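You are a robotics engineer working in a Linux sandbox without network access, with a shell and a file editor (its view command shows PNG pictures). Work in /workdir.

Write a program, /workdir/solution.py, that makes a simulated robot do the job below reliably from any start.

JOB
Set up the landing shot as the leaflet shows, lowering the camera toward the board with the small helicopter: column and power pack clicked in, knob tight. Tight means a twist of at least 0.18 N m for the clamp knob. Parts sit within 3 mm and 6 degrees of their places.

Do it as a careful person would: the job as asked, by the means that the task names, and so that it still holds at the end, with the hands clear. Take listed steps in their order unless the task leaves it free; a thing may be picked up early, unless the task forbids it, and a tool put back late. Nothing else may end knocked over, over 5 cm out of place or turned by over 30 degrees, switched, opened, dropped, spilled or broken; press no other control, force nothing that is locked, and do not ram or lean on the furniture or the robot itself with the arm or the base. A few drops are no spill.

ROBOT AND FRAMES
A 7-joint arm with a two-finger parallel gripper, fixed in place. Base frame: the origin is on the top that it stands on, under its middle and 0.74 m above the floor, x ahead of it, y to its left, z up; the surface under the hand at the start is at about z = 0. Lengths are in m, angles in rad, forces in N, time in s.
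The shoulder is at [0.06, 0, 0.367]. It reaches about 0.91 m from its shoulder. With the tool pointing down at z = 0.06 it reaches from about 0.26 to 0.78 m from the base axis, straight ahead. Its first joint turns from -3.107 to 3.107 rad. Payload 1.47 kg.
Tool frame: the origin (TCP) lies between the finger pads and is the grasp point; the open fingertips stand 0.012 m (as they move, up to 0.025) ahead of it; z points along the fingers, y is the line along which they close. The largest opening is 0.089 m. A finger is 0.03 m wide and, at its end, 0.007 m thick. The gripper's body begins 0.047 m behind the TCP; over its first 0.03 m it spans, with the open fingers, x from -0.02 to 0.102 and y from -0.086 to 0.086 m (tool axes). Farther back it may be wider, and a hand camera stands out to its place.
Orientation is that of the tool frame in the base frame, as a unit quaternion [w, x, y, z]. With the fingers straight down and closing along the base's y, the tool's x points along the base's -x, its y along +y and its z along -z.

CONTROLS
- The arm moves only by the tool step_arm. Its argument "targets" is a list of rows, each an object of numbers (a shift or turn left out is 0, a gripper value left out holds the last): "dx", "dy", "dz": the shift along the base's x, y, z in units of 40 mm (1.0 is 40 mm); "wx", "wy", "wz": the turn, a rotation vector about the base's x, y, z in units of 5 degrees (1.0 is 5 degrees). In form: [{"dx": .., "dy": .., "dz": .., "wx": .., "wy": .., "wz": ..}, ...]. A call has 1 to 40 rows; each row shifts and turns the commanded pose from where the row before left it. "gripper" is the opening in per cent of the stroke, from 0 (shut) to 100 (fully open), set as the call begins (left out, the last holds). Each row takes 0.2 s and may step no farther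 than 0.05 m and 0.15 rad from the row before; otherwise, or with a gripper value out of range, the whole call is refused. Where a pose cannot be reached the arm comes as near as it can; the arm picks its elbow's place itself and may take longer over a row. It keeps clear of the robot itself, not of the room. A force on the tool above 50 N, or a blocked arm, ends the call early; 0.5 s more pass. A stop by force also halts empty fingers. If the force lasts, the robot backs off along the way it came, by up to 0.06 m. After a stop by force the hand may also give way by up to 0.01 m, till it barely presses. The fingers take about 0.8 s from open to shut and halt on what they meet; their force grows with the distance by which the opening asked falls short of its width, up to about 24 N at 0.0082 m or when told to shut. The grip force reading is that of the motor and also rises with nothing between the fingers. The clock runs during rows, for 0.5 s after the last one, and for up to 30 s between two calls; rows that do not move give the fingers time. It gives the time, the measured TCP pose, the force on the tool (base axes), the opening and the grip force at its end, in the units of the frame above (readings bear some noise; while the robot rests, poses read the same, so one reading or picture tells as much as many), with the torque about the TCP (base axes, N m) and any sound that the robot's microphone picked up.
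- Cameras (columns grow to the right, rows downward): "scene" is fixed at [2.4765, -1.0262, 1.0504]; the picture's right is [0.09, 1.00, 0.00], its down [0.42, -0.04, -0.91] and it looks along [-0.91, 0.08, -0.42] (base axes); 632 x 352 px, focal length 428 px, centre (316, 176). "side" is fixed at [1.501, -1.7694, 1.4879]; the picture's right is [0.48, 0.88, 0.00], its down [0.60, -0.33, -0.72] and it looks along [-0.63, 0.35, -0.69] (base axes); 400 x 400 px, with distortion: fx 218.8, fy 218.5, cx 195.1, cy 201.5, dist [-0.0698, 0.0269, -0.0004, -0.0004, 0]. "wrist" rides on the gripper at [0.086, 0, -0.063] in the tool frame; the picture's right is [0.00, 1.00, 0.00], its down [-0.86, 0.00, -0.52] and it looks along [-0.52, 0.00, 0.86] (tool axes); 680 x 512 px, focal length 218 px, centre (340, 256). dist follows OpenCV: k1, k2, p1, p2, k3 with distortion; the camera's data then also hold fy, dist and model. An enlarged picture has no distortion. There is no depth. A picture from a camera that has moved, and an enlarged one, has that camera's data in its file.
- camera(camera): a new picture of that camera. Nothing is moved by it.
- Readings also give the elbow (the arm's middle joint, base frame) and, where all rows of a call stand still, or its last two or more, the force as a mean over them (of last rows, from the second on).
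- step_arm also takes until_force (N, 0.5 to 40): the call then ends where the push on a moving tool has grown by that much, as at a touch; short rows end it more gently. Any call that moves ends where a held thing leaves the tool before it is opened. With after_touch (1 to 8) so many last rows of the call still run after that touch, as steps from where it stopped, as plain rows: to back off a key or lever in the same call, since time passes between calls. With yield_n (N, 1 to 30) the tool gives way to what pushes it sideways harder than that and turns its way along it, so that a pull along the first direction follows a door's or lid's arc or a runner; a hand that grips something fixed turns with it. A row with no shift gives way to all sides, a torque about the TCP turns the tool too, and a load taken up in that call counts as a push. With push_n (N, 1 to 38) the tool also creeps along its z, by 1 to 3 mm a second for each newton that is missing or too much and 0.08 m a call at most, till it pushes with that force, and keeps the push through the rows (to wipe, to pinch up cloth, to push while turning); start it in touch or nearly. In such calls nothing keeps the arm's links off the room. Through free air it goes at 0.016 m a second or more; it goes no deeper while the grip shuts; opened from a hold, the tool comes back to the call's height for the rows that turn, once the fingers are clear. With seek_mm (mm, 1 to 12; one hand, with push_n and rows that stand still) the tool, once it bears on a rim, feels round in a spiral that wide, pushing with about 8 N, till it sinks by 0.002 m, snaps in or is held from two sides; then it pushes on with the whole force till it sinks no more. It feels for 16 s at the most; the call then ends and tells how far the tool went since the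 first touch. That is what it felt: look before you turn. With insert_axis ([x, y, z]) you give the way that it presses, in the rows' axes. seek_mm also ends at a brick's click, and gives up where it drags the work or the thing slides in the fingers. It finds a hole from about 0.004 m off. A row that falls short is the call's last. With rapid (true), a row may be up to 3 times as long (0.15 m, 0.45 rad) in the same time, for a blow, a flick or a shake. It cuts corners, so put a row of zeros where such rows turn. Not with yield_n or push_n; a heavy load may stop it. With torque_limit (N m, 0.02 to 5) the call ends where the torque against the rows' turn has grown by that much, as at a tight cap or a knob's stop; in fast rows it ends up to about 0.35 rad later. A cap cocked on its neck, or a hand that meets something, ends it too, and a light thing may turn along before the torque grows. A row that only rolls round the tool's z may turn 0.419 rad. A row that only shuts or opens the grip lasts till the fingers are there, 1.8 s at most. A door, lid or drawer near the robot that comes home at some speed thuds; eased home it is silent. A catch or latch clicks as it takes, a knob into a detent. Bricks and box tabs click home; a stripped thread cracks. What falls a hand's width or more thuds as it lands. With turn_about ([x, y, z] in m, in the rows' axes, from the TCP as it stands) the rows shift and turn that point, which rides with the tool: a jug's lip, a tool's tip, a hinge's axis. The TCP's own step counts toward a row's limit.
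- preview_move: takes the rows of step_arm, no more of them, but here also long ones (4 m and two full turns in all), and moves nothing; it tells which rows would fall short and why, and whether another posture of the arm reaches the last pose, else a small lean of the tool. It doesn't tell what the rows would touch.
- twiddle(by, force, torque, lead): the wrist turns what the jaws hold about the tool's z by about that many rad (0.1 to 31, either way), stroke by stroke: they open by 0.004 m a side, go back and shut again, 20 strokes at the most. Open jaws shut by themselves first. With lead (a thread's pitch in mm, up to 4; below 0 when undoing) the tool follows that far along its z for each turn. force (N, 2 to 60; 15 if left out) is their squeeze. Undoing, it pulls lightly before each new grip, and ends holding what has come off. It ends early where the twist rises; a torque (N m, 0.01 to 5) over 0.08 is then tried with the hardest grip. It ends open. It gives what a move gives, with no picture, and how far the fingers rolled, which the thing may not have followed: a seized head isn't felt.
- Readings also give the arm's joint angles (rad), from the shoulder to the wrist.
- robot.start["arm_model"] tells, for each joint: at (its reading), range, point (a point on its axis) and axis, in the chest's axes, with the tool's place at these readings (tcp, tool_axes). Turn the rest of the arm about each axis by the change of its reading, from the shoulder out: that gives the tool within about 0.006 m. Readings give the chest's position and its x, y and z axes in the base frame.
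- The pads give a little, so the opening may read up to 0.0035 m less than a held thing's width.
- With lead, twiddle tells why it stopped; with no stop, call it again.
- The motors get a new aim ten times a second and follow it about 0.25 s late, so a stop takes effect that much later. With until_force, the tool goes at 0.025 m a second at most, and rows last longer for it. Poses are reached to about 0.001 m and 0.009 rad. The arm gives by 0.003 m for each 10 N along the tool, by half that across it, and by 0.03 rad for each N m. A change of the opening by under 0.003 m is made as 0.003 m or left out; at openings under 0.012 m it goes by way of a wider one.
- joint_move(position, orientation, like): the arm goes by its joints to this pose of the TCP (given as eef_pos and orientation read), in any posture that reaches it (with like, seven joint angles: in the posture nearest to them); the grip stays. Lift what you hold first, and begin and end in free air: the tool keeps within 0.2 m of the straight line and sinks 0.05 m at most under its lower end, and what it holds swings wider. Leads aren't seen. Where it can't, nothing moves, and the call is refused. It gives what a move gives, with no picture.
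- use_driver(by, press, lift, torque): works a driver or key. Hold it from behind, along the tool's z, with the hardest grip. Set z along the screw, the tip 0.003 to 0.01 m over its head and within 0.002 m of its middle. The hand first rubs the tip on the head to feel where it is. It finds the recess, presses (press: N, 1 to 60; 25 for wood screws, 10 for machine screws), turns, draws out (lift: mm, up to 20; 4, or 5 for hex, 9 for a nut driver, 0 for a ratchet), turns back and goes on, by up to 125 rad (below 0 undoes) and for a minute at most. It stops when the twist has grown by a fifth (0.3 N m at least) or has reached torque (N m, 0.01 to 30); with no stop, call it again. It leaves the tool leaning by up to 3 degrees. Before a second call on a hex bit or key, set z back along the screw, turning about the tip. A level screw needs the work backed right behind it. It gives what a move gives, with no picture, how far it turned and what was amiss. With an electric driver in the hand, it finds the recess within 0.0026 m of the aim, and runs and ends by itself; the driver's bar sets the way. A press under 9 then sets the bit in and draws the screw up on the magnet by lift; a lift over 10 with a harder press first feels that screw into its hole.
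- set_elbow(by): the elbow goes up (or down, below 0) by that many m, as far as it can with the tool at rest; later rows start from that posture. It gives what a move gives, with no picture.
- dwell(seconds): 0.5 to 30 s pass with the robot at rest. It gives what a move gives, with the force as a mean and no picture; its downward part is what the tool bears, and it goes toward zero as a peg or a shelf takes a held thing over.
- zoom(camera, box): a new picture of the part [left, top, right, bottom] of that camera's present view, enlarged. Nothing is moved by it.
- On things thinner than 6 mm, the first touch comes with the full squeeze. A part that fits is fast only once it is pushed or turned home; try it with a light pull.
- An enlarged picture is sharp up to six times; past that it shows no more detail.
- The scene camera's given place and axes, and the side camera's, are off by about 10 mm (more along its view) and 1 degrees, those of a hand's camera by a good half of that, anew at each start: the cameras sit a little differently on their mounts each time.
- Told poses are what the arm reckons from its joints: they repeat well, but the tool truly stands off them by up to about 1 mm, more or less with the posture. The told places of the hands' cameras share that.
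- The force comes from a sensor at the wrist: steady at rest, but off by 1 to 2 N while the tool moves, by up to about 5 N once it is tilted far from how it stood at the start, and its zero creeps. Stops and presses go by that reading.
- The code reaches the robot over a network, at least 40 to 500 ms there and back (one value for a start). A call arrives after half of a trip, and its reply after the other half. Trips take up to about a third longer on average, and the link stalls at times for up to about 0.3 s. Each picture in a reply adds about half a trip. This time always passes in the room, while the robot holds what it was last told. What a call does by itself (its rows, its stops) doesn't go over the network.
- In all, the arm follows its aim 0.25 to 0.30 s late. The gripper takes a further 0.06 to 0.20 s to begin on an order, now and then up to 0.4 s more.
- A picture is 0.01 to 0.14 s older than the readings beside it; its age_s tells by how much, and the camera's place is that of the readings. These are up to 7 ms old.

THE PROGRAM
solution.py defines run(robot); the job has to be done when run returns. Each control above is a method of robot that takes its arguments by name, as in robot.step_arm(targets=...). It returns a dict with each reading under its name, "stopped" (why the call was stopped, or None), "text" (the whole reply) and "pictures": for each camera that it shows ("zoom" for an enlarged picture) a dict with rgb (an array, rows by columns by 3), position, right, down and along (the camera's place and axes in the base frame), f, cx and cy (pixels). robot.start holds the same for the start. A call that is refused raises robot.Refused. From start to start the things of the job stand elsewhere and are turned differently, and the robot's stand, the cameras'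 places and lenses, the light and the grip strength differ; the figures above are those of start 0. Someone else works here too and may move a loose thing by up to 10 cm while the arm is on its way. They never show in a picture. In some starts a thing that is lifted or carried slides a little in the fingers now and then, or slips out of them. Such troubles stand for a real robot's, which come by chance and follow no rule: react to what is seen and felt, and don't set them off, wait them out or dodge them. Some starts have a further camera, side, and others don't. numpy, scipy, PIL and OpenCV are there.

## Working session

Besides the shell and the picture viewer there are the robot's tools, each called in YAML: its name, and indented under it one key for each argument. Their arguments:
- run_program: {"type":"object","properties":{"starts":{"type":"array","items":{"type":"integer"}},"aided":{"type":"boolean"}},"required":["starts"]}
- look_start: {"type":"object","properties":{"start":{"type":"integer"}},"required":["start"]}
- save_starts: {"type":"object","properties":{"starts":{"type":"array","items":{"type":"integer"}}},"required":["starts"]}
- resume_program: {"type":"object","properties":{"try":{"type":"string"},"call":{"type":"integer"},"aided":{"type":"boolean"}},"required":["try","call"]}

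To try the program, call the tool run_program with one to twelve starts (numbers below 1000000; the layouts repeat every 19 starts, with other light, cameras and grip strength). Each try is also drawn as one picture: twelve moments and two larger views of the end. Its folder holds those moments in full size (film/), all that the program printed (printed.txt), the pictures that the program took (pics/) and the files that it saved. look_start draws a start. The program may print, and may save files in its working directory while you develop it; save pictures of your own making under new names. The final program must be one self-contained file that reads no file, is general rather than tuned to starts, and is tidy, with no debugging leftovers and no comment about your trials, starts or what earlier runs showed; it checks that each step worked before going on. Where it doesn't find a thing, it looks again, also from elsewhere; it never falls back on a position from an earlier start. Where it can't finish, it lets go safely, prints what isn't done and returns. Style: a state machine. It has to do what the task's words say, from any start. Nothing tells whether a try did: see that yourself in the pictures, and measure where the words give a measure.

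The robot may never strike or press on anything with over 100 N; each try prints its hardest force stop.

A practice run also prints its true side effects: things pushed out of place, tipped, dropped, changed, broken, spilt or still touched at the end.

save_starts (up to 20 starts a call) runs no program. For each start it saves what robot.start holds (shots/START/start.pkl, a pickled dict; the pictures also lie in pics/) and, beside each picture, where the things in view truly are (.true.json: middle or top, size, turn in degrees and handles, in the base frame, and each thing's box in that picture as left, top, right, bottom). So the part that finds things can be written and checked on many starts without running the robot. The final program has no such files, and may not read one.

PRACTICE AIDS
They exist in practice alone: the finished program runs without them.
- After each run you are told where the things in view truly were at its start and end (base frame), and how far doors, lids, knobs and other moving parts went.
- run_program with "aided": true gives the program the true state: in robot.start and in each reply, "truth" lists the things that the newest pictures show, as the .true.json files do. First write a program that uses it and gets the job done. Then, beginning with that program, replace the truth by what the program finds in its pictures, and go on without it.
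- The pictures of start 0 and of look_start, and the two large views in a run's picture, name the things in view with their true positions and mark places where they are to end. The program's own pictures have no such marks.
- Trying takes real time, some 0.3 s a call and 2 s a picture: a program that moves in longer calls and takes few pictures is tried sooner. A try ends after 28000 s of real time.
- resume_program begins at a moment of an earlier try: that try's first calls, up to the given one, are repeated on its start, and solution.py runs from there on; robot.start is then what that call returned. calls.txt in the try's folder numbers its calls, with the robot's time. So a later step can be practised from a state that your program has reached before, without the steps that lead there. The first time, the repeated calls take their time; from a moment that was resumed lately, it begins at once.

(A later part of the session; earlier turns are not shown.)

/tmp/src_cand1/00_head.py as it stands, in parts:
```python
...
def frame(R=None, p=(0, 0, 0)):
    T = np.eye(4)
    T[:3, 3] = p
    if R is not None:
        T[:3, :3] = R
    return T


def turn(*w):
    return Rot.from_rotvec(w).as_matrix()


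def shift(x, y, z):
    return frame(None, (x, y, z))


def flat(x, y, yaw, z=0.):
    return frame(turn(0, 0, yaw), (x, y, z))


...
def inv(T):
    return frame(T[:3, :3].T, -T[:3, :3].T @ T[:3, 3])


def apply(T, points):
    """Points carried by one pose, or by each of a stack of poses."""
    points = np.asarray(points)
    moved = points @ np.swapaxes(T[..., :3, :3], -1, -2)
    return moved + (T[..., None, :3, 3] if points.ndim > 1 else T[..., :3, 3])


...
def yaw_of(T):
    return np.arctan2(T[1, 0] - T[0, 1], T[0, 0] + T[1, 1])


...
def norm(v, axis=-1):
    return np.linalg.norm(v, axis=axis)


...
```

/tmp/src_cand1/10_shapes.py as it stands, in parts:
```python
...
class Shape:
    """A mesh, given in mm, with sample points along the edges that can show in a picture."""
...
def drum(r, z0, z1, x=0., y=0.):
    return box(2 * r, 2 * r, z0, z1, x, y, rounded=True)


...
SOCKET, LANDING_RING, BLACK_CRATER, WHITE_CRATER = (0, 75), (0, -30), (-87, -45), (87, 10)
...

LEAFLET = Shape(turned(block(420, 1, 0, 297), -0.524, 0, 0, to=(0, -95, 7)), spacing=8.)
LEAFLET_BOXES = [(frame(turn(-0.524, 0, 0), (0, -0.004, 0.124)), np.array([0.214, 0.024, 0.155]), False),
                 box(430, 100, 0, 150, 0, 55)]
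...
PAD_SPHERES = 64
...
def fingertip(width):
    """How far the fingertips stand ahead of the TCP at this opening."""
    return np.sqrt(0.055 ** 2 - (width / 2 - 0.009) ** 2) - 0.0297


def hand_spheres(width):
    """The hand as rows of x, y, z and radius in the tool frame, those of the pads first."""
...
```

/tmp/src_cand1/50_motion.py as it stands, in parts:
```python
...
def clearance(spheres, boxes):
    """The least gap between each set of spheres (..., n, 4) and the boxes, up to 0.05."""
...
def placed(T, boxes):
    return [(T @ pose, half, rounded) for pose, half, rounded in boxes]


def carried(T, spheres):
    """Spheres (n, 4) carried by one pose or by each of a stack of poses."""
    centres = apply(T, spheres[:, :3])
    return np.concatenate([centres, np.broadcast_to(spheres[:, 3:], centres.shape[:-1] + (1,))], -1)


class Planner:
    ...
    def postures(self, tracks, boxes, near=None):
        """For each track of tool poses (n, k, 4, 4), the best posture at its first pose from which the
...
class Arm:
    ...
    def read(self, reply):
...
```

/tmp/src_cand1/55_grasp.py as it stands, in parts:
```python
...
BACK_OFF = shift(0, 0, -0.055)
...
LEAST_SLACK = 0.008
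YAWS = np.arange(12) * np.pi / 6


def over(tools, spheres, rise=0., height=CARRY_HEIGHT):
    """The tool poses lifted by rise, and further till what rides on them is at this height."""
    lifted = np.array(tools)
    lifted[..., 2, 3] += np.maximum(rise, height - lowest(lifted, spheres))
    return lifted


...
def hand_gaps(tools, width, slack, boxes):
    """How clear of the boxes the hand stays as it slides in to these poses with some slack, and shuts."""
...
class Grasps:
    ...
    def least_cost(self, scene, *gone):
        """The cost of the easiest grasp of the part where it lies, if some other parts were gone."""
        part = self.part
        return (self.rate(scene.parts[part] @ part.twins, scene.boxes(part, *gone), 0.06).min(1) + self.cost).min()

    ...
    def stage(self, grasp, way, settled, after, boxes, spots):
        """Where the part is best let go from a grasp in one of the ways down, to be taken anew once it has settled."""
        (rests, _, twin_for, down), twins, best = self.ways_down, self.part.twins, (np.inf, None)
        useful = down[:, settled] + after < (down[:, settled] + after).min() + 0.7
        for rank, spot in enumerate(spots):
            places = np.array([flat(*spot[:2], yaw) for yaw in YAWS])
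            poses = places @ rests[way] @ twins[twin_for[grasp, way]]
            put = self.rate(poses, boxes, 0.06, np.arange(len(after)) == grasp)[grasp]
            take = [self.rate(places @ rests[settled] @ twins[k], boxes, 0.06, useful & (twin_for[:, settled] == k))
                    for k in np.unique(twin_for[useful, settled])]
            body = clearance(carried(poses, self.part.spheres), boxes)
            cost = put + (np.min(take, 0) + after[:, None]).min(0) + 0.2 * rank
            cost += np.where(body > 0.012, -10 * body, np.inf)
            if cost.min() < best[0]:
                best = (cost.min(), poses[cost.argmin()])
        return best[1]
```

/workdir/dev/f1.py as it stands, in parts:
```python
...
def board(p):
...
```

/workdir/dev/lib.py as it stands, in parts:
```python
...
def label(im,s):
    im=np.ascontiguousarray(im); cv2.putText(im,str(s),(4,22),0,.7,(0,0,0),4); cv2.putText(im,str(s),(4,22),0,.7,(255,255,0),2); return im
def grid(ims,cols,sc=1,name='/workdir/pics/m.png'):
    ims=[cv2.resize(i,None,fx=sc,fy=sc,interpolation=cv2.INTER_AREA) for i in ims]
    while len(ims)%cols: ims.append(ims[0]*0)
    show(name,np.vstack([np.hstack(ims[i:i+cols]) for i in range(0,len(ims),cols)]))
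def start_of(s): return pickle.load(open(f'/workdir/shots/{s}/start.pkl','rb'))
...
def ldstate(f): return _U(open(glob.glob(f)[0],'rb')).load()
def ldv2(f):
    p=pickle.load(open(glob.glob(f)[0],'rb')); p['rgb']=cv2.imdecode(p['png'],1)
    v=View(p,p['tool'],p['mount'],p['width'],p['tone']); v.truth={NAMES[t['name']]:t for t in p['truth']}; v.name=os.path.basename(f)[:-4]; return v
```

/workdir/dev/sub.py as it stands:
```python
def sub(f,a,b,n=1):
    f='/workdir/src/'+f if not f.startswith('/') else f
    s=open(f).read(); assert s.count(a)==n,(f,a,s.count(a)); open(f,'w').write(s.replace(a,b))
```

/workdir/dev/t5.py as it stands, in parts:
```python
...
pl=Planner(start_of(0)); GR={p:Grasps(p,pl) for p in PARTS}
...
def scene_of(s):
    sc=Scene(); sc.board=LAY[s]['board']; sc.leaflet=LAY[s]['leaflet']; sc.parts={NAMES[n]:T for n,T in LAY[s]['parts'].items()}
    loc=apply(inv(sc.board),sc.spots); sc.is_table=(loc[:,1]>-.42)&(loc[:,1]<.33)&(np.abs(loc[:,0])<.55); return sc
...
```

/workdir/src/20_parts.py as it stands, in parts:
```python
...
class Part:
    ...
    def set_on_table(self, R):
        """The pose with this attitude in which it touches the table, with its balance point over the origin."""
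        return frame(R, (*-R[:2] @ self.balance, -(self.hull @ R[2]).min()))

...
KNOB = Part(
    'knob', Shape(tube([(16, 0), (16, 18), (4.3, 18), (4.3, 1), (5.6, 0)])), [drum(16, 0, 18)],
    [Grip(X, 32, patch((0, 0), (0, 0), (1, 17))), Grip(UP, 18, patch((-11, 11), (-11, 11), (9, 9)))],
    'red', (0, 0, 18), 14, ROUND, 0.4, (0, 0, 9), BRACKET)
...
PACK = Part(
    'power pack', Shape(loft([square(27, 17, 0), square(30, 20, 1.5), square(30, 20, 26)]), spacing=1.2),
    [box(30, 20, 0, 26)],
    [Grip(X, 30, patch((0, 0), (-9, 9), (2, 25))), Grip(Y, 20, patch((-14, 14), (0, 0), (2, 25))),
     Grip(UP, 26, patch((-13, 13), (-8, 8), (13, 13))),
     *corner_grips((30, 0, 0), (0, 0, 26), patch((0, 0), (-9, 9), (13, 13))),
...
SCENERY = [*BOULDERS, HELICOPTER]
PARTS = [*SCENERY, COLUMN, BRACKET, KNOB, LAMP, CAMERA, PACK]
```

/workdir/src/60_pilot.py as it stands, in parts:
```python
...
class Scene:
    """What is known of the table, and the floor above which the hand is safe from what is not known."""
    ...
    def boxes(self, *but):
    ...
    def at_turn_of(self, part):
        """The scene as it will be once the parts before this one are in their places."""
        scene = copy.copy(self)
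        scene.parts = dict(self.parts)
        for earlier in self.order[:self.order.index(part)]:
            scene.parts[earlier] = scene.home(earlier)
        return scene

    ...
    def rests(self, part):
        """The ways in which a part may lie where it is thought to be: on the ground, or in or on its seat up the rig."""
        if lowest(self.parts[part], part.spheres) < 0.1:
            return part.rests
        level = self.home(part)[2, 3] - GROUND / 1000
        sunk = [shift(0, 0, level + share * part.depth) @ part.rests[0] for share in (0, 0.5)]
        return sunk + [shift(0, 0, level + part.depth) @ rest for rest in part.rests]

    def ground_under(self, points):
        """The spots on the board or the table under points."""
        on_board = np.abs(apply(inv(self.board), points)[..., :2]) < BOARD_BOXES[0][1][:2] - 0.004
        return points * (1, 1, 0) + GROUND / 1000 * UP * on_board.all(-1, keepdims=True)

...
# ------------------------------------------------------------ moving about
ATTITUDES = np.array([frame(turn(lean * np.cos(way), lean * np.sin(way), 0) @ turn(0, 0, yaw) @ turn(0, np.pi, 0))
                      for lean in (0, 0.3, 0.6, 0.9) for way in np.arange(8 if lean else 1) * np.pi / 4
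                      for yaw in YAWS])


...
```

```bash
cd /workdir; for s in 0 1 2 3 4 5 6 7 12 15; do echo "#### $s"; awk '/== recover/{print $2; n=0; on=1; next} on&&/locate/{ if ($0 ~ /survey/ && n<4) {print; n++} } /== approach/{on=0}' runs/059_start$s/trace.txt | cut -c1-130 | uniq | head -24; done
```

```text
#### 0
recover_black-boulder
  locate v030_survey_black-boulder black boulder 0.2 err [-362.6   -1.4  -16.4] tilt 98/86
  locate v031_survey_black-boulder black boulder 0.8 err [ 0.8  0.8 -3.2] tilt 86/86
  locate v034_survey_black-boulder black boulder 0.61 err [ 0.   0.2 -1.4] tilt 86/86
recover_knob
  locate v089_survey_knob knob 0.04 err [-211.7  169.9  183.5] -37.7
  locate v091_survey_knob knob 0.82 err [ 0.2 -1.4  0. ] -34.7
  locate v094_survey_knob knob 0.74 err [ 0.4 -0.7  0.4] -37.2
recover_camera
  locate v118_survey_camera camera 0.89 err [ 0.6 -0.1 -0.5] -0.1
  locate v121_survey_camera camera 0.69 err [ 0.1 -0.1  0.2] 179.7
recover_power-pack
  locate v136_survey_power-pack power pack 0.04 err [ 123.1 -164.7  235. ] tilt 0/90
  locate v138_survey_power-pack power pack 0.04 err [ 129.  -155.7   21. ] tilt 0/90
  locate v142_survey_power-pack power pack 1.15 err [ 0.5 -3.8  1. ] tilt 6/90
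  locate v145_survey_power-pack power pack 0.97 err [ 0.1 -0.3  0.6] tilt 90/90
recover_power-pack
#### 1
recover_camera
  locate v084_survey_camera camera 0.16 err [-342.4 -751.5  911.9] tilt 0/90
  locate v086_survey_camera camera 0.13 err [ -514.1 -1169.4   755.4] tilt 174/90
  locate v087_survey_camera camera 0.1 err [ -528.4 -1139.1   746. ] tilt 65/90
  locate v089_survey_camera camera 0.16 err [   35.8 -1302.4   755.5] tilt 0/90
#### 2
recover_bracket
  locate v074_survey_bracket bracket 0.06 err [ 116.6 -101.1  158.9] -77.7
  locate v076_survey_bracket bracket 0.83 err [ 1.5  0.9 -0.1] -0.0
  locate v079_survey_bracket bracket 0.77 err [ 0.7 -0.7  0.1] -0.0
recover_knob
  locate v094_survey_knob knob 0.04 err [ 92.6 175.8 166.1] tilt 0/90
  locate v096_survey_knob knob 0.82 err [-1.6 -0.8 -0.1] tilt 89/90
  locate v099_survey_knob knob 0.65 err [-0.3 -1.7  0.4] tilt 89/90
recover_lamp
  locate v126_survey_lamp lamp 0.07 err [ -88.8 1318.   910.2] tilt 0/74
  locate v128_survey_lamp lamp 0.12 err [  15.5 1757.   741.7] tilt 97/74
  locate v129_survey_lamp lamp 0.25 err [ -89.1 1265.8  757.4] tilt 73/74
  locate v131_survey_lamp lamp 0.04 err [-583.4 1118.   733. ] tilt 0/74
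#### 3
recover_white-boulder
  locate v040_survey_white-boulder white boulder 0.57 err [-0.8 -0.6 -0.7] tilt 108/108
  locate v043_survey_white-boulder white boulder 0.49 err [-0.3 -0.8  1.7] tilt 109/108
recover_bracket
  locate v096_survey_bracket bracket 0.74 err [-1.1  1.3 -0.1] -0.1
  locate v097_survey_bracket camera 0.25 err [10.5 26.1 15.5] tilt 0/90
  locate v100_survey_bracket bracket 0.69 err [-0.6  1.3  0.5] -0.1
  locate v102_survey_bracket camera 0.06 err [-454.8  577.1   15.5] tilt 0/90
recover_lamp
  locate v152_survey_lamp lamp 0.09 err [-182.     7.1  184.3] tilt 76/180
  locate v154_survey_lamp lamp 0.09 err [ -68.6 -399.8    6.7] tilt 66/180
  locate v155_survey_lamp lamp 0.63 err [-0.7  0.3  0. ] tilt 180/180
  locate v158_survey_lamp lamp 0.52 err [-0.8 -0.5 -0. ] tilt 180/180
recover_camera
  locate v181_survey_camera camera 0.63 err [-0.   0.1 -0.6] -179.2
recover_power-pack
  locate v193_survey_power-pack power pack 0.04 err [ 13.6 198.  231.7] 121.8
  locate v195_survey_power-pack power pack 0.04 err [ 53.  179.8  18. ] 54.7
  locate v197_survey_power-pack power pack 1.21 err [-0.5 -1.6  0. ] -179.8
  locate v200_survey_power-pack power pack 1.07 err [0.3 0.1 0.3] -179.5
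recover_helicopter
  locate v262_survey_helicopter helicopter 0.13 err [-304.    51.8   13.7] tilt 0/101
  locate v263_survey_helicopter helicopter 0.76 err [-1.7  2.7 -0.9] tilt 101/101
  locate v266_survey_helicopter helicopter 0.59 err [-0.1  0.5  1.8] tilt 100/101
#### 4
recover_power-pack
recover_column
recover_bracket
  locate v075_survey_bracket bracket 0.1 err [ 81.8 -12.1 126.9] tilt 0/91
  locate v078_survey_bracket power pack 1.0 err [-0.1 -0.5  0.6] tilt 90/90
  locate v080_survey_bracket bracket 0.77 err [-0.8  0.1  0.1] tilt 90/91
  locate v083_survey_bracket bracket 0.76 err [-0.4 -0.8  0.9] tilt 90/91
recover_lamp
  locate v116_survey_lamp lamp 0.64 err [-0.1 -0.3 -0.1] -83.0
recover_power-pack
#### 5
recover_black-boulder
  locate v030_survey_black-boulder black boulder 0.88 err [0.2 0.1 0.8] tilt 78/77
  locate v033_survey_black-boulder black boulder 0.68 err [-0.6 -0.6  2. ] tilt 77/77
recover_lamp
  locate v106_survey_lamp lamp 0.2 err [  4.3 -10.5  16.3] tilt 90/35
  locate v108_survey_lamp lamp 0.05 err [-268.4 -320.6 -168. ] tilt 0/35
  locate v109_survey_lamp lamp 0.3 err [ -19.3   -4.  -143.9] tilt 73/35
  locate v111_survey_lamp lamp 0.24 err [-242.    80.3 -156.6] tilt 85/35
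#### 6
recover_black-boulder
  locate v027_survey_black-boulder black boulder 0.8 err [ 0.3 -1.  -0.6] tilt 158/158
  locate v030_survey_black-boulder black boulder 0.45 err [0.6 1.4 1.6] tilt 158/158
recover_knob
  locate v101_survey_knob knob 0.04 err [224.6 144.7 191.3] -46.8
  locate v103_survey_knob knob 0.0 
  locate v106_survey_knob knob 0.77 err [ 1.9  0.9 -0. ] -43.5
  locate v109_survey_knob knob 0.5 err [2.5 0.8 4.6] -41.2
recover_camera
  locate v137_survey_camera camera 0.16 err [  80.8 -108.   148.7] tilt 0/95
  locate v139_survey_camera camera 0.18 err [-285.2 -253.8   -7.5] tilt 0/95
  locate v140_survey_camera camera 0.35 err [  80.5 -153.9   10.5] tilt 180/95
  locate v143_survey_camera camera 0.25 err [  92.9 -140.9   10.4] tilt 180/95
#### 7
recover_knob
  locate v091_survey_knob knob 0.06 err [ -19.4 -102.6  176.8] tilt 0/135
  locate v093_survey_knob knob 0.0 
  locate v097_survey_knob knob 0.78 err [ 4.3  3.8 -4.5] tilt 136/135
  locate v100_survey_knob knob 0.73 err [ 1.   0.2 -1.6] tilt 135/135
recover_knob
#### 12
recover_bracket
  locate v061_survey_bracket bracket 0.16 err [ 27.   -3.2 106.2] tilt 0/145
  locate v063_survey_bracket bracket 0.33 err [15.7 38.3 46.8] tilt 108/145
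  locate v064_survey_bracket bracket 0.57 err [11.3 14.3 30.6] tilt 71/145
  locate v067_survey_bracket bracket 0.27 err [ -3.3   8.8 -22.4] tilt 89/145
recover_lamp
  locate v157_survey_lamp lamp 0.61 err [0.  0.  0.6] tilt 32/33
recover_power-pack
  locate v180_survey_power-pack power pack 0.79 err [-0.9 -0.1 -0.2] tilt 90/90
#### 15
recover_knob
  locate v068_survey_knob knob 0.08 err [ 40.1  30.3 159.7] tilt 0/180
  locate v070_survey_knob knob 0.0 
  locate v072_survey_knob knob 0.87 err [-1.2 -0.7 -0.4] tilt 177/180
  locate v075_survey_knob knob 0.8 err [ 0.2 -0.3  0. ] tilt 177/180
recover_knob
```

```bash
cd /workdir; ls runs/059_start0/ | grep -E "^s.*choose_power" | tail -3; ls runs/059_start7 | grep -E "^s.*choose_knob" | tail -2;  cat > /tmp/v.py <<'E'
exec(open('/workdir/dev/lib.py').read())
ims=[]
for f in ('059_start0/v142*','059_start0/v145*','059_start7/v096*','059_start7/v099*','059_start7/v100*','059_start5/v104*','059_start5/v105*','059_start5/v106*','059_start15/v075*'):
    v=ldv2('/workdir/runs/'+f+'.pkl'); ims.append(label(cv2.resize(v.rgb,(680,512)),f))
grid(ims,3,.62)
E
python /tmp/v.py
```

```text
s548_choose_power-pack.pk
s558_choose_power-pack.pk
s591_choose_power-pack.pk
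s396_choose_knob.pk
s409_choose_knob.pk
```

View /workdir/pics/m.png

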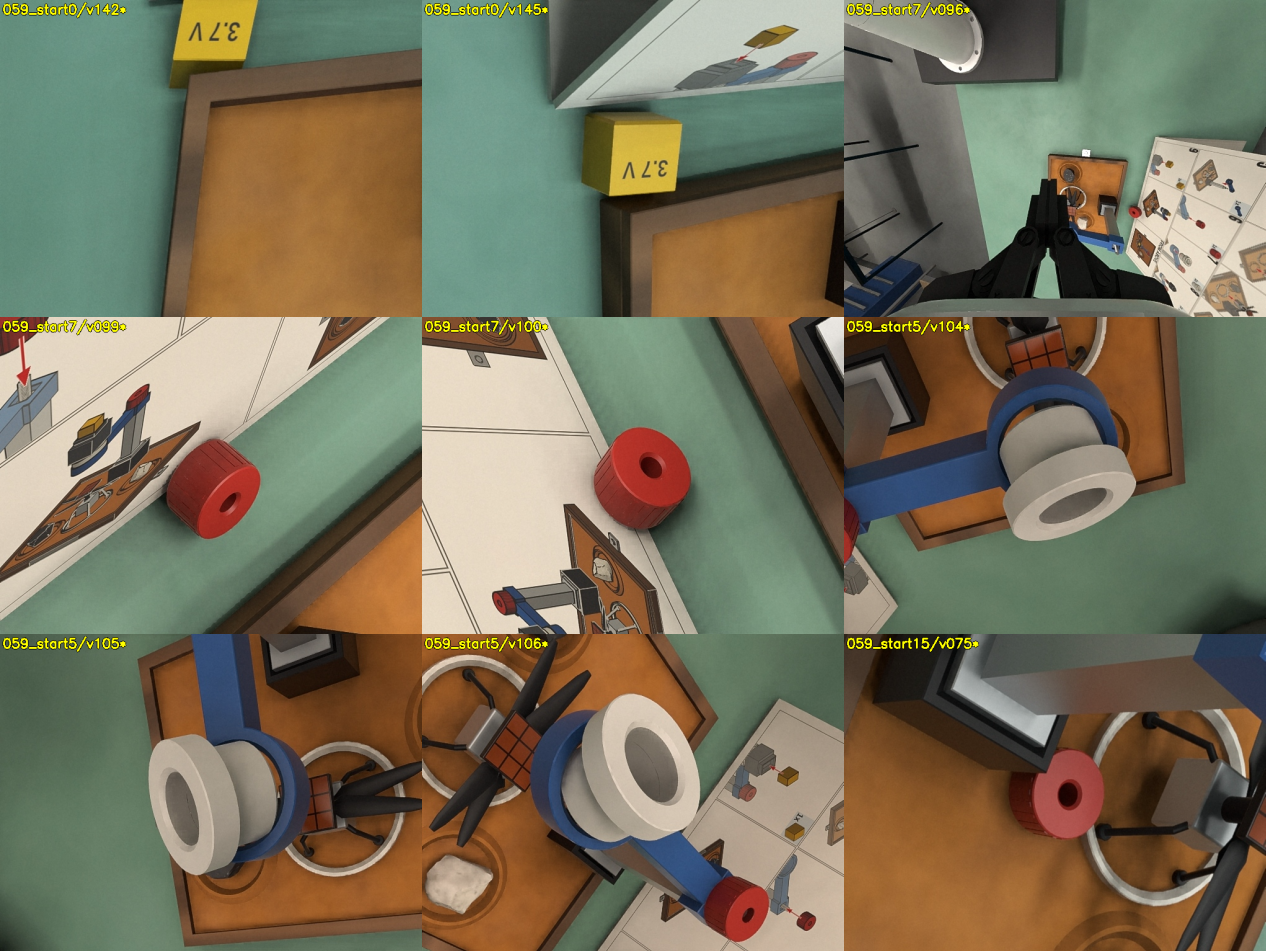

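```bash
cd /workdir; awk '/v145_survey/,0' runs/059_start0/trace.txt | cut -c1-210 | head -90
```

```text
  locate v145_survey_power-pack power pack 0.97 err [ 0.1 -0.3  0.6] tilt 90/90
== choose_power-pack t 1077.0 call 468 cpu 217
  TROUBLE no way to grasp the power pack
== recover_power-pack t 1077.0 call 468 cpu 223
   #469 step_arm 3 [0 0 0]  -> [252.6 320.7 214.1] F [-0.9 -0.4 -0.1] T [  10. -170.   70.] w 0.0 
== survey_power-pack t 1091.2 call 469 cpu 223
== choose_power-pack t 1091.2 call 469 cpu 223
   #470 swing [390.5 339.1 143.2] [0.87, 0.34, 0.03, 2.18, -0.48, 0.7, -1.34] off 0.05
   #472 swing [315.2 360.5 151.6] [0.92, 0.19, 0.18, 2.46, -1.28, 0.59, -2.48] off 0.06
   #473 swing [316.8 360.8 116.6] [0.93, 0.3, 0.16, 2.42, -1.41, 0.58, -2.35] off 0.06
   #475 swing [316.6 294.  116.7] [1.01, 0.18, -0.03, 2.6, -1.58, 0.48, 0.9] off 0.07
  locate v148_choose_power-pack power pack 0.9 err [-0.6  0.2  1.1] tilt 90/90
  TROUBLE no way to grasp the power pack
== recover_power-pack t 1103.6 call 476 cpu 236
   #477 step_arm 3 [0 0 0]  -> [316.4 294.2 117.4] F [-0.5 -0.3  0.2] T [ 10. -80.  70.] w 0.0 
== survey_power-pack t 1118.3 call 477 cpu 236
== choose_power-pack t 1118.3 call 477 cpu 236
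   #478 swing [398.8 328.9 223.5] [0.67, 0.18, -0.02, 2.15, 0.39, 0.89, 1.45] off 0.0
   #479 swing [399.3 328.5 143.5] [0.66, 0.34, 0.01, 2.19, 0.46, 0.7, 1.35] off 0.01
   #481 swing [398.8 328.6 223.9] [0.66, 0.17, -0.01, 2.15, 0.39, 0.89, 1.45] off 0.01
   #482 swing [315.7 295.2 117.6] [1.02, 0.17, -0.04, 2.6, -1.55, 0.48, 0.87] off 0.05
   #484 swing [315.9 295.6 152.9] [1.02, 0.04, -0.03, 2.65, -1.38, 0.5, 0.69] off 0.01
   #485 swing [399.4 311.  142.6] [0.65, 0.42, 0.01, 2.04, 0.22, 0.94, -0.01] off 0.01
  locate v151_choose_power-pack power pack 1.01 err [-0.3 -0.2  0.2] tilt 90/90
  TROUBLE no way to grasp the power pack
== recover_power-pack t 1132.6 call 486 cpu 249
   #487 step_arm 3 [0 0 0]  -> [399.3 311.  142.7] F [-0.4 -0.8 -0.2] T [110. -70. -30.] w 0.0 
== survey_power-pack t 1146.8 call 487 cpu 249
== choose_power-pack t 1146.8 call 487 cpu 249
   #488 swing [399.3 311.1 141.7] [0.65, 0.42, 0.01, 2.04, 0.22, 0.94, -0.01] off 0.01
   #490 swing [399.4 310.8 220.8] [0.65, 0.28, 0.01, 1.99, 0.2, 1.13, 0.03] off 0.01
   #491 swing [415.8 333.1 220.1] [0.69, 0.23, -0.06, 2.09, 0.4, 0.91, 1.95] off 0.04
   #492 swing [415.6 333.4 140.1] [0.64, 0.39, 0.02, 2.12, 0.45, 0.73, 1.87] off 0.01
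   #494 swing [415.8 333.  220.5] [0.64, 0.23, -0.0, 2.09, 0.38, 0.9, 1.96] off 0.01
   #495 swing [316.3 294.7 116.7] [1.0, 0.18, -0.02, 2.6, -1.58, 0.48, 0.9] off 0.08
  locate v154_choose_power-pack power pack 1.03 err [-0.5 -0.   0.3] tilt 90/90
  TROUBLE no way to grasp the power pack
== recover_power-pack t 1159.4 call 496 cpu 262
   #497 step_arm 3 [0 0 0]  -> [316.6 294.7 116.7] F [-0.8 -0.1  0.1] T [ -10. -140.   60.] w 0.0 
== survey_power-pack t 1174.3 call 497 cpu 262
== choose_power-pack t 1174.3 call 497 cpu 262
   #498 swing [399.  328.2 222.8] [0.66, 0.18, -0.01, 2.15, 0.39, 0.89, 1.44] off 0.01
   #499 swing [398.8 328.2 142.8] [0.65, 0.34, 0.02, 2.19, 0.46, 0.7, 1.35] off 0.01
   #501 swing [398.7 328.5 222.9] [0.65, 0.18, 0.0, 2.15, 0.39, 0.89, 1.44] off 0.01
   #502 swing [315.8 294.3 116.3] [1.01, 0.18, -0.03, 2.6, -1.58, 0.48, 0.9] off 0.05
   #504 swing [315.7 294.3 151. ] [1.0, 0.04, -0.02, 2.65, -1.41, 0.49, 0.71] off 0.01
   #505 swing [399.8 310.9 141.6] [0.66, 0.42, 0.0, 2.04, 0.23, 0.93, -0.01] off 0.0
  locate v157_choose_power-pack power pack 0.98 err [-0.6  0.1  0.5] tilt 90/90
  TROUBLE no way to grasp the power pack
== recover_power-pack t 1188.7 call 506 cpu 274
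   #507 step_arm 3 [0 0 0]  -> [399.4 311.  141.6] F [-0.5 -0.5 -0.2] T [ 70. -90. -10.] w 0.0 
== survey_power-pack t 1201.8 call 507 cpu 274
== choose_power-pack t 1201.8 call 507 cpu 274
   #508 swing [399.4 310.9 141.6] [0.66, 0.42, 0.0, 2.04, 0.22, 0.93, -0.01] off 0.0
   #510 swing [398.4 310.1 220.2] [0.65, 0.27, 0.0, 2.0, 0.2, 1.12, 0.03] off 0.01
   #511 swing [415.3 333.3 219.4] [0.66, 0.23, -0.02, 2.09, 0.39, 0.9, 1.96] off 0.01
   #512 swing [414.6 333.4 140. ] [0.65, 0.39, 0.01, 2.13, 0.46, 0.72, 1.87] off 0.01
   #514 swing [414.  333.8 174.4] [0.65, 0.31, -0.0, 2.12, 0.43, 0.79, 1.91] off 0.01
   #515 swing [316.  294.8 151.8] [0.91, 0.04, 0.08, 2.65, -1.42, 0.5, 0.72] off 0.17
   #516 swing [316.  295.  116.3] [1.03, 0.18, -0.05, 2.6, -1.57, 0.48, 0.9] off 0.05
  locate v160_choose_power-pack power pack 1.02 err [-0.2  0.1  0.2] tilt 90/90
  TROUBLE no way to grasp the power pack
== recover_power-pack t 1217.1 call 517 cpu 287
   #518 step_arm 3 [0 0 0]  -> [315.9 295.  116.5] F [-0.9 -0.1  0.1] T [ -20. -130.   60.] w 0.0 
== survey_power-pack t 1231.3 call 518 cpu 287
== choose_power-pack t 1231.3 call 518 cpu 287
   #519 swing [399.7 329.  222.3] [0.68, 0.18, -0.03, 2.15, 0.4, 0.89, 1.44] off 0.02
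   #520 swing [399.5 328.9 142.5] [0.67, 0.35, -0.0, 2.18, 0.48, 0.71, 1.33] off 0.02
   #522 swing [399.2 328.2 222. ] [0.68, 0.18, -0.02, 2.15, 0.4, 0.89, 1.43] off 0.01
   #523 swing [316.6 294.4 116.1] [1.04, 0.18, -0.06, 2.6, -1.57, 0.48, 0.89] off 0.04
   #525 swing [316.8 293.7 150.7] [1.03, 0.04, -0.05, 2.65, -1.41, 0.49, 0.71] off 0.01
   #526 swing [399.8 311.5 141.5] [0.66, 0.42, 0.0, 2.04, 0.22, 0.94, -0.01] off 0.01
  locate v163_choose_power-pack power pack 0.99 err [-0.4  0.1  0.5] tilt 89/90
  TROUBLE no way to grasp the power pack
== recover_power-pack t 1245.7 call 527 cpu 299
   #528 step_arm 3 [0 0 0]  -> [399.7 311.4 141.5] F [-0.7 -0.3 -0.1] T [  40. -100.  -10.] w 0.0 
== survey_power-pack t 1259.6 call 528 cpu 299
== choose_power-pack t 1259.6 call 528 cpu 299
   #529 swing [399.7 311.4 141.5] [0.66, 0.42, 0.0, 2.04, 0.22, 0.94, -0.01] off 0.01
   #531 swing [400.  311.2 220.1] [0.66, 0.28, 0.0, 1.99, 0.2, 1.12, 0.03] off 0.01
   #532 swing [416.1 333.7 220.2] [0.66, 0.23, -0.02, 2.09, 0.39, 0.91, 1.96] off 0.01
   #533 swing [415.9 333.  139.9] [0.65, 0.39, 0.0, 2.12, 0.46, 0.72, 1.87] off 0.01
   #535 swing [417.1 333.3 220.1] [0.66, 0.23, -0.02, 2.09, 0.39, 0.9, 1.96] off 0.01
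   #536 swing [316.3 295.  116.9] [1.01, 0.18, -0.03, 2.6, -1.57, 0.48, 0.89] off 0.07
  locate v166_choose_power-pack power pack 1.04 err [-0.4  0.2 -0. ] tilt 90/90
  TROUBLE no way to grasp the power pack
== recover_power-pack t 1272.2 call 537 cpu 311
   #538 step_arm 3 [0 0 0]  -> [316.4 294.9 116.8] F [-0.9 -0.1 -0.1] T [ -10. -140.   70.] w 0.0 
== survey_power-pack t 1285.3 call 538 cpu 311
== choose_power-pack t 1285.3 call 538 cpu 311
```

```bash
cd /workdir; tail -42 runs/059_start0/trace.txt | cut -c1-210; cat > /tmp/v.py <<'E'
exec(open('/workdir/dev/t5.py').read())
for f,p in (('059_start0/s468_choose*',PACK),('059_start7/s409_choose*',KNOB),('059_start15/s3[12]?_choose*',KNOB),('059_start4/s4[89]?_choose*',PACK)):
    sc=Scene(); vars(sc).update(ldstate('/workdir/runs/'+f)['scene']); T=sc.parts[p]; G=GR[p]
    print(f,'board',1000*apply(inv(sc.board)@T,p.shape.middle),'leaflet',1000*apply(inv(sc.leaflet)@T,p.shape.middle),'lf in board',(inv(sc.board)@sc.leaflet)[:2,3],np.degrees(yaw_of(inv(sc.board)@sc.leaflet)),(inv(sc.board)@T)[:3,:3].round(2).tolist())
    print(' cost',G.least_cost(sc),'no scenery',G.least_cost(sc,*SCENERY))
    L=sc.leaflet; sc.leaflet=shift(0,0,-5)@L; print(' no leaflet',G.least_cost(sc)); 
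    for d in (.005,.01,.015,.02):
        sc.leaflet=L@shift(0,d,0); print('  leaflet back',d,G.least_cost(sc))
E
python /tmp/v.py
```

```text
== survey_power-pack t 1339.0 call 558 cpu 335
== choose_power-pack t 1339.0 call 558 cpu 335
   #559 swing [400.1 329.  222.9] [0.65, 0.18, 0.01, 2.15, 0.38, 0.89, 1.44] off 0.02
   #560 swing [400.3 328.8 142.6] [0.64, 0.35, 0.03, 2.18, 0.46, 0.7, 1.35] off 0.02
   #562 swing [402.  329.  223.1] [0.64, 0.18, 0.01, 2.14, 0.39, 0.89, 1.44] off 0.01
   #563 swing [316.2 295.1 117.1] [1.0, 0.18, -0.02, 2.6, -1.57, 0.48, 0.88] off 0.05
   #565 swing [316.3 294.8 151.3] [0.99, 0.04, -0.01, 2.65, -1.4, 0.49, 0.7] off 0.01
   #566 swing [399.4 311.5 141.5] [0.64, 0.42, 0.03, 2.04, 0.21, 0.93, -0.0] off 0.02
  locate v175_choose_power-pack power pack 1.01 err [-0.3  0.3  0.2] tilt 90/90
== approach_power-pack t 1353.2 call 567 cpu 343
   #568 step_arm 1 [0 0 0] {'gripper': 58.559} -> [399.4 311.2 141.5] F [-0.8 -0.5 -0.2] T [  80. -110.    0.] w 52.1 
   #569 swing [399.6 311.  221.2] [0.63, 0.27, 0.03, 1.99, 0.19, 1.12, 0.04] off 0.01
   #570 swing [389.  329.2 188. ] [0.8, 0.19, -0.01, 2.24, 0.0, 0.7, 2.46] off 0.01
   #571 swing [388.8 329.1 107.3] [0.8, 0.38, -0.01, 2.26, 0.0, 0.49, 2.46] off 0.01
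  locate v177_approach_power-pack power pack 1.46 err [0.3 0.9 1.1] tilt 90/90
== pick_power-pack t 1369.2 call 573 cpu 343
   #574 step_arm 1 [0 0 0] {'gripper': 42.793} -> [388.6 329.1 107.3] F [-0.7 -0.3 -0.2] T [  40. -150.   30.] w 37.9 
   #575 step_arm 1 [  0.4   0.3 -14.6]  -> [388.8 329.1  92.5] F [-1.  -0.7 -0.4] T [  80. -160.   20.] w 37.9 
  locate v178_pick_power-pack power pack 1.67 err [-0.5  0.1  1.5] tilt 90/90
   #578 step_arm 1 [-0.9 -1.3  0.5]  -> [387.7 328.1  93.6] F [-0.6 -0.5 -0.2] T [  70. -100.   30.] w 37.9 
   #579 step_arm 12 [  0.5   0.7 -55. ] {'until_force': 5} -> [388.2 329.3  38.4] F [-0.7 -0.5  0. ] T [  60. -120.   30.] w 37.9 
   #580 step_arm 1 [0 0 0] {'gripper': 0.0} -> [388.  329.   38.3] F [-0.7 -0.5  0.1] T [  70. -120.   20.] w 30.0 
   #581 step_arm 8 [ 0.   0.  85.6]  -> [387.7 328.5 123.3] F [-0.9 -0.5 -0.5] T [  70. -160.   30.] w 30.0 
== carry_power-pack t 1382.1 call 581 cpu 343
  held v179_carry_power-pack sup [0.76] 0.85 2 change [-0.5  1.  -2.5] [-0.3  0.7 -0.4] err [-0.4  0.6  1.1] 
   #583 swing [387.3 328.3 157.3] [0.82, 0.25, -0.03, 2.28, 0.02, 0.6, 2.46] off 0.0
   #584 swing [249.4 399.9 160.9] [1.1, 0.19, 0.03, 2.35, 0.0, 0.59, 1.65] off 0.03
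   #585 swing [250.1 399.9 125.6] [1.1, 0.28, 0.03, 2.36, -0.0, 0.49, 1.65] off 0.03
== set_down_power-pack t 1386.9 call 585 cpu 344
  held v180_set_down_power-pack sup [0.9] 0.92 2 change [ 0.1 -0.1  0. ] [-0.4 -0.4 -0.2] err [-0.8 -0.2  1.5] 
   #587 step_arm 3 [  0.1  -0.1 -57.1] {'until_force': 10} -> [250.  400.2  68.6] F [-0.9 -0.5 -0.5] T [  70. -160.   30.] w 30.0 
   #588 step_arm 18 [  0.    0.  -34.9] {'until_force': 3} -> [250.5 399.9  40.7] F [-0.7 -0.5  0.5] T [ 110. -140.   30.] w 30.0 stopped in row 17: touch
  left 1.6
   #589 step_arm 1 [0 0 0] {'gripper': 60.248} -> [250.5 399.8  40.7] F [-0.7 -0.6  0. ] T [  90. -130.   20.] w 53.3 
   #590 step_arm 7 [ 0.6 -1.2 55. ]  -> [250.4 398.2  96.3] F [-0.8 -0.7 -0.4] T [  90. -140.   20.] w 53.3 
   #591 step_arm 2 [ 0.   0.  12.3]  -> [250.7 398.5 107.5] F [-0.7 -0.3 -0.5] T [  40. -130.   20.] w 53.3 
== choose_power-pack t 1399.7 call 591 cpu 344
   #592 swing [261.2 400.8 141.9] [0.96, 0.24, 0.06, 2.36, 0.57, 0.53, 1.58] off 0.03
   #594 swing [248.7 356.2 135.2] [0.85, 0.16, 0.15, 2.52, 0.61, 0.48, -0.07] off 0.11
   #596 swing [191.4 371.1 125.2] [1.34, 0.22, 0.11, 2.5, -1.13, 0.69, 0.34] off 0.05
  locate v183_choose_power-pack power pack 0.93 err [-0.3 -0.   0.3] tilt 90/90
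== give_up_power-pack t 1408.3 call 597 cpu 350
059_start0/s468_choose* board [-131.0769  132.6296   10.6273] leaflet [-181.0375 -116.393    10.4533] lf in board [0.0539 0.2427] -1.9684037641403653 [[-0.99, 0.0, -0.11], [0.11, 0.0, -0.99], [-0.0, -1.0, -0.0]]
 cost inf no scenery inf
 no leaflet 0.6244171532093035
  leaflet back 0.005 1.5924683399905843
  leaflet back 0.01 0.8671845920070542
  leaflet back 0.015 0.8671894023148299
  leaflet back 0.02 0.6579085729906351
059_start7/s409_choose* board [ 22.1081 164.7029  17.9207] leaflet [  21.875  -102.4471   17.7509] lf in board [-0.0002  0.267 ] 0.27029796573133685 [[-0.99, -0.11, 0.04], [-0.05, 0.69, 0.72], [-0.1, 0.71, -0.7]]
 cost inf no scenery inf
 no leaflet 0.31577512728582746
  leaflet back 0.005 inf
  leaflet back 0.01 inf
  leaflet back 0.015 inf
  leaflet back 0.02 inf
059_start15/s3[12]?_choose* board [-21.8127  25.8077  27.2466] leaflet [ -10.1243 -245.0585   27.05  ] lf in board [-0.0123  0.2709] 0.1464231554170384 [[-1.0, 0.0, 0.0], [0.0, 1.0, 0.0], [-0.0, 0.0, -1.0]]
 cost inf no scenery inf
 no leaflet inf
  leaflet back 0.005 inf
  leaflet back 0.01 inf
  leaflet back 0.015 inf
  leaflet back 0.02 inf
059_start4/s4[89]?_choose* board [353.5835  92.6515  10.295 ] leaflet [ 354.5334 -175.313     9.9615] lf in board [0.0005 0.2708] -0.4619460783504242 [[-1.0, -0.0, -0.02], [-0.02, 0.0, 1.0], [-0.0, 1.0, -0.0]]
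 cost inf no scenery inf
 no leaflet inf
  leaflet back 0.005 inf
  leaflet back 0.01 inf
  leaflet back 0.015 inf
  leaflet back 0.02 inf
```

```bash
cd /workdir; cat > dev/t31.py <<'E'
exec(open('/workdir/dev/t20.py').read())
ATT=np.array([frame(turn(lean*np.cos(way),lean*np.sin(way),0)@turn(0,0,yaw)@turn(0,np.pi,0)) for lean in (0,.3,.6,.9,1.2) for way in np.arange(16 if lean else 1)*np.pi/8 for yaw in YAWS])
def options(sc,p,mode,ATT=ATT):
    T=sc.parts[p]; body=carried(T,p.spheres); boxes=sc.boxes(p); hand=hand_spheres(0); mid=apply(T,p.balance); out=[]
    ground=sc.ground_under(mid)[2]; start=min(0,clearance(body,boxes))-.002
    pads=carried(ATT,hand[:PAD_SPHERES]); low=pads[np.arange(len(ATT)),pads[...,2].argmin(1),:3]
    tip=apply(ATT,np.array([0,0,fingertip(0)]))
    for a in np.arange(16)*np.pi/8:
        d=turn(0,0,a)[:,0]
        for L in (.03,.05):
            if min(clearance(body+np.r_[s*L*d,0],boxes) for s in (.33,.66,1))<start: continue
            tools=ATT.copy()
            if mode=='A':
                back=((body[:,:3]-mid)@d).min()
                tools[:,:3,3]=mid+(back-.003-((pads[...,:3]-tip[:,None])@d*(pads[...,2]<low[:,2:]+.02)).max(1))[:,None]*d-tip; tools[:,2,3]=-1
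                tools=over(tools,hand,0,ground+.009)
            else:
                tools[:,:3,3]=mid-tip; tools[:,2,3]=-1; tools=over(tools,hand,0,body[:,2].max())
            tracks=np.stack([tools@BACK_OFF,tools@shift(0,0,-.025),tools,shift(*d*L/2)@tools,shift(*d*L)@tools],1)
            gap=clearance(carried(tracks,hand),boxes).min(1)
            if mode=='A': gap=np.minimum(gap,.002+clearance(carried(tracks[:,:3],hand),placed(T,p.boxes)).min(1))
            ok=gap>.002
            if ok.any():
                c=pl.postures(tracks[ok][np.argsort(-gap[ok])[:30]],boxes)[1]
                if np.isfinite(c).any():
                    s2=copy.copy(sc); s2.parts={**sc.parts,p:shift(*d*L)@T}
                    out.append((round(np.degrees(a)),L,int(np.isfinite(c).sum()),round(1000*gap.max()),bool(np.isfinite(GR[p].least_cost(s2)))))
    return out
if sys.argv[0].endswith('t31.py'):
  cases=[]
  for f,p in (('059_start0/s468_choose*',PACK),('059_start7/s409_choose*',KNOB),('059_start15/s3[12]?_choose*',KNOB),('059_start4/s4[89]?_choose*',PACK)):
    sc=Scene(); vars(sc).update(ldstate('/workdir/runs/'+f)['scene']); cases.append((f,p,sc))
  for x,y,yaw in ((0,25,0),(13,26,.7),(33,22,.3),(-22,-1,.5),(29,-10,1.2)):
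    sc=scene_of(12).at_turn_of(PACK); sc.parts[PACK]=sc.board@flat(x/1000,y/1000,yaw,.0195)@PACK.stances[2]; cases.append(((x,y),PACK,sc))
  for f,p,sc in cases:
    for mode in 'AB':
        t=time.time(); o=options(sc,p,mode); print(f,mode,len(o),[x[:4] for x in o if x[4]],round(time.time()-t),flush=True)
E
time python dev/t31.py
```

```text
059_start0/s468_choose* A 4 [(180, 0.03, 30, 21), (180, 0.05, 28, 21)] 3
059_start0/s468_choose* B 4 [(180, 0.03, 30, 47), (180, 0.05, 30, 42)] 2
059_start7/s409_choose* A 2 [(0, 0.03, 1, 4)] 9
059_start7/s409_choose* B 15 [(0, 0.03, 8, 17), (0, 0.05, 7, 17), (315, 0.03, 17, 17), (315, 0.05, 16, 17), (338, 0.03, 9, 17), (338, 0.05, 8, 17)] 12
059_start15/s3[12]?_choose* A 15 [(158, 0.03, 1, 4), (158, 0.05, 1, 2), (180, 0.03, 2, 5), (180, 0.05, 2, 3)] 41
059_start15/s3[12]?_choose* B 24 [(112, 0.05, 30, 12), (135, 0.03, 30, 13), (135, 0.05, 30, 13), (158, 0.03, 30, 13), (158, 0.05, 30, 13), (180, 0.03, 30, 13), (180, 0.05, 30, 13), (202, 0.03, 30, 13), (202, 0.05, 30, 13)] 48
059_start4/s4[89]?_choose* A 19 [(158, 0.05, 1, 50)] 7
059_start4/s4[89]?_choose* B 1 [] 3
(0, 25) A 8 [(0, 0.05, 1, 2), (338, 0.05, 1, 2)] 23
(0, 25) B 18 [(338, 0.05, 3, 21)] 30
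(13, 26) A 13 [(225, 0.05, 1, 3)] 28
(13, 26) B 22 [(135, 0.03, 27, 20), (180, 0.03, 25, 21), (202, 0.05, 27, 21), (225, 0.05, 24, 21)] 34
(33, 22) A 21 [(202, 0.05, 3, 4), (225, 0.03, 2, 3), (225, 0.05, 2, 3), (247, 0.03, 3, 3), (247, 0.05, 3, 3)] 34
(33, 22) B 22 [(202, 0.05, 30, 23), (225, 0.03, 29, 24), (225, 0.05, 29, 24), (247, 0.03, 29, 24), (247, 0.05, 29, 24)] 30
(-22, -1) A 10 [(0, 0.03, 1, 2), (0, 0.05, 1, 2)] 31
(-22, -1) B 28 [(0, 0.03, 7, 21), (0, 0.05, 7, 21), (292, 0.05, 4, 21), (315, 0.03, 5, 21), (315, 0.05, 6, 21), (338, 0.03, 6, 21), (338, 0.05, 6, 21)] 40
(29, -10) A 23 [(90, 0.05, 3, 3), (112, 0.05, 1, 2), (135, 0.03, 3, 3), (135, 0.05, 1, 2)] 37
(29, -10) B 28 [(90, 0.05, 16, 21), (112, 0.05, 17, 21), (135, 0.03, 18, 21), (135, 0.05, 20, 21)] 39
real	7m41.603s
user	11m25.799s
sys	0m3.477s
```

```bash
cd /workdir; cp -r src /tmp/src_a; cat > /tmp/e.py <<'E'
exec(open('/workdir/dev/sub.py').read())
sub('10_shapes.py',"""
LEAFLET = Shape(""","""RIM_BOXES = [drum(44, 0, 25, *LANDING_RING), drum(38, 0, 24, *BLACK_CRATER), drum(38, 0, 24, *WHITE_CRATER)]

LEAFLET = Shape(""")
att='''ATTITUDES = np.array([frame(turn(lean * np.cos(way), lean * np.sin(way), 0) @ turn(0, 0, yaw) @ turn(0, np.pi, 0))
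                      for lean in (0, 0.3, 0.6, 0.9) for way in np.arange(8 if lean else 1) * np.pi / 4
                      for yaw in YAWS])
'''
sub('60_pilot.py',att+'\n\n','')
sub('55_grasp.py',"YAWS = np.arange(12) * np.pi / 6\n","YAWS = np.arange(12) * np.pi / 6\n"+att+
"DRAGS = np.array([length * turn(0, 0, k * np.pi / 8)[:, 0] for length in (0.025, 0.045, 0.07) for k in range(16)])\n")
sub('55_grasp.py',"""        return best[1]
""","""        return best[1]

    def plan_drag(self, scene, near):
        \"\"\"A way to draw the part to where it can be grasped, with the shut fingertips on its top:
        the tool's pose on it, the posture to come in with and the move; or None.\"\"\"
        part, hand, boxes, then = self.part, hand_spheres(0), scene.boxes(self.part), copy.copy(scene)
        body, pads = carried(scene.parts[part], part.spheres), apply(ATTITUDES, hand[:PAD_SPHERES, :3])
        top, tools = body[body[:, 2] > body[:, 2].max() - 0.003, :3].mean(0), ATTITUDES.copy()
        tools[:, :3, 3] = top - pads[np.arange(len(pads)), pads[..., 2].argmin(1)]
        tools = tools[hand_gaps(tools, 0, 0, boxes) > 0.005]
        paths = carried(np.array([np.linspace(np.eye(4), shift(*move), 8) for move in DRAGS]), body)
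        gaps, rims = clearance(paths, boxes), clearance(paths, placed(scene.board, RIM_BOXES))
        cost = 15 * norm(DRAGS) - 50 * gaps[:, -1] + 300 * np.maximum(0, np.minimum(0, rims[:, 0]) - rims.min(1))
        cost += self.planner.random.uniform(0, 0.4, len(cost))
        free = gaps.min(1) > np.minimum(0, gaps[:, 0]) - 0.002
        for move in DRAGS[free][cost[free].argsort()]:
            ends = shift(*move) @ tools
            gap = np.minimum(hand_gaps(ends, 0, 0, boxes), hand_gaps((tools + ends) / 2, 0, 0, boxes))
            then.parts = {**scene.parts, part: shift(*move) @ scene.parts[part]}
            if (gap > 0.005).any() and np.isfinite(self.least_cost(then)):
                track = [over(tools @ BACK_OFF, hand), tools @ BACK_OFF, tools, ends, ends @ BACK_OFF]
                q, strain = self.planner.postures(np.stack(track, 1), boxes, near)
                strain += np.where(gap > 0.005, tools[:, 2, 2] + 3 * np.maximum(0, 1 - gap / 0.02), np.inf)
                if np.isfinite(strain.min()):
                    return tools[strain.argmin()], q[strain.argmin()], move
        return None
""")
sub('60_pilot.py',"""        sunk = [shift(0, 0, level + share * part.depth) @ part.rests[0] for share in (0, 0.5)]
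        return sunk + [shift(0, 0, level + part.depth) @ rest for rest in part.rests]
""","""        cocked = [(0.4, part.set_on_table(turn(*0.5 * axis))) for axis in np.eye(3)[:2]]
        ways = [(0, part.rests[0]), (0.5, part.rests[0]), *cocked, *((1, rest) for rest in part.rests)]
        return [shift(0, 0, level + share * part.depth) @ rest for share, rest in ways]
""")
E
python /tmp/e.py
cat > dev/t32.py <<'E'
exec(open('/workdir/dev/t20.py').read())
# map: '.' graspable, 'd' a drag frees it, letter: scenery aside frees it, '#' neither
p=PARTS[int(sys.argv[1])]; G=GR[p]; rng=np.random.default_rng(2); s=int(sys.argv[2]); q0=np.array(start_of(0)['joint angles'])
base=scene_of(s).at_turn_of(p)
for y in (140,40,20,-5,-30,-55):
    row=''; t=time.time()
    for x in range(-70,71,20):
        cell=''
        for k in range(2):
            sc=copy.copy(base); sc.parts=dict(base.parts)
            U=sc.board@flat(x/1000,y/1000,rng.uniform(0,7),.0195*(y<115))@p.stances[rng.integers(min(len(p.stances),4))]; sp=carried(U,p.spheres-(0,0,0,.002))
            if clearance(sp,[b for b in sc.boxes(p) if not(y<115 and (b[1][0]==.14 and b[1][1]==.115 or b[1][0]==.163))])<.0: cell+=' '; continue
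            sc.parts[p]=U
            if np.isfinite(G.least_cost(sc)): cell+='.'; continue
            d=G.plan_drag(sc,q0)
            if d is not None:
                r=clearance(carried(np.linspace(U,shift(*d[2])@U,8),p.spheres),placed(sc.board,RIM_BOXES))
                cell+='d' if r.min()>min(0,r[0])-.002 else 'r'; continue
            cell+='#' if np.isinf(G.least_cost(sc,*SCENERY)) else 's'
        row+=cell+'|'
    print('%4d'%y,row,round(time.time()-t),flush=True)
E
(OMP_NUM_THREADS=1 timeout 500 python dev/t32.py 5 15 > /tmp/a.txt 2>&1 &); OMP_NUM_THREADS=1 timeout 500 python dev/t32.py 8 12 > /tmp/b.txt 2>&1; cat /tmp/a.txt /tmp/b.txt
```

```text
 140 ..|..|dd|dd|dd|..|..|..| 22
  40 ..|..| d|  |  |  |..|. | 21
 140   |  |  |  |  |  |  |  | 0
  40 ..|..|  |  |  | d|dd|  | 8
  20 ..|..|.d|#d|#d|dd|  |  | 29
  -5 .d|dd|  |  |  | s|  |  | 6
 -30   |ss| #|  |  | #|s.|..| 9
 -55   |  |  |  |  |  |..|..| 3
```

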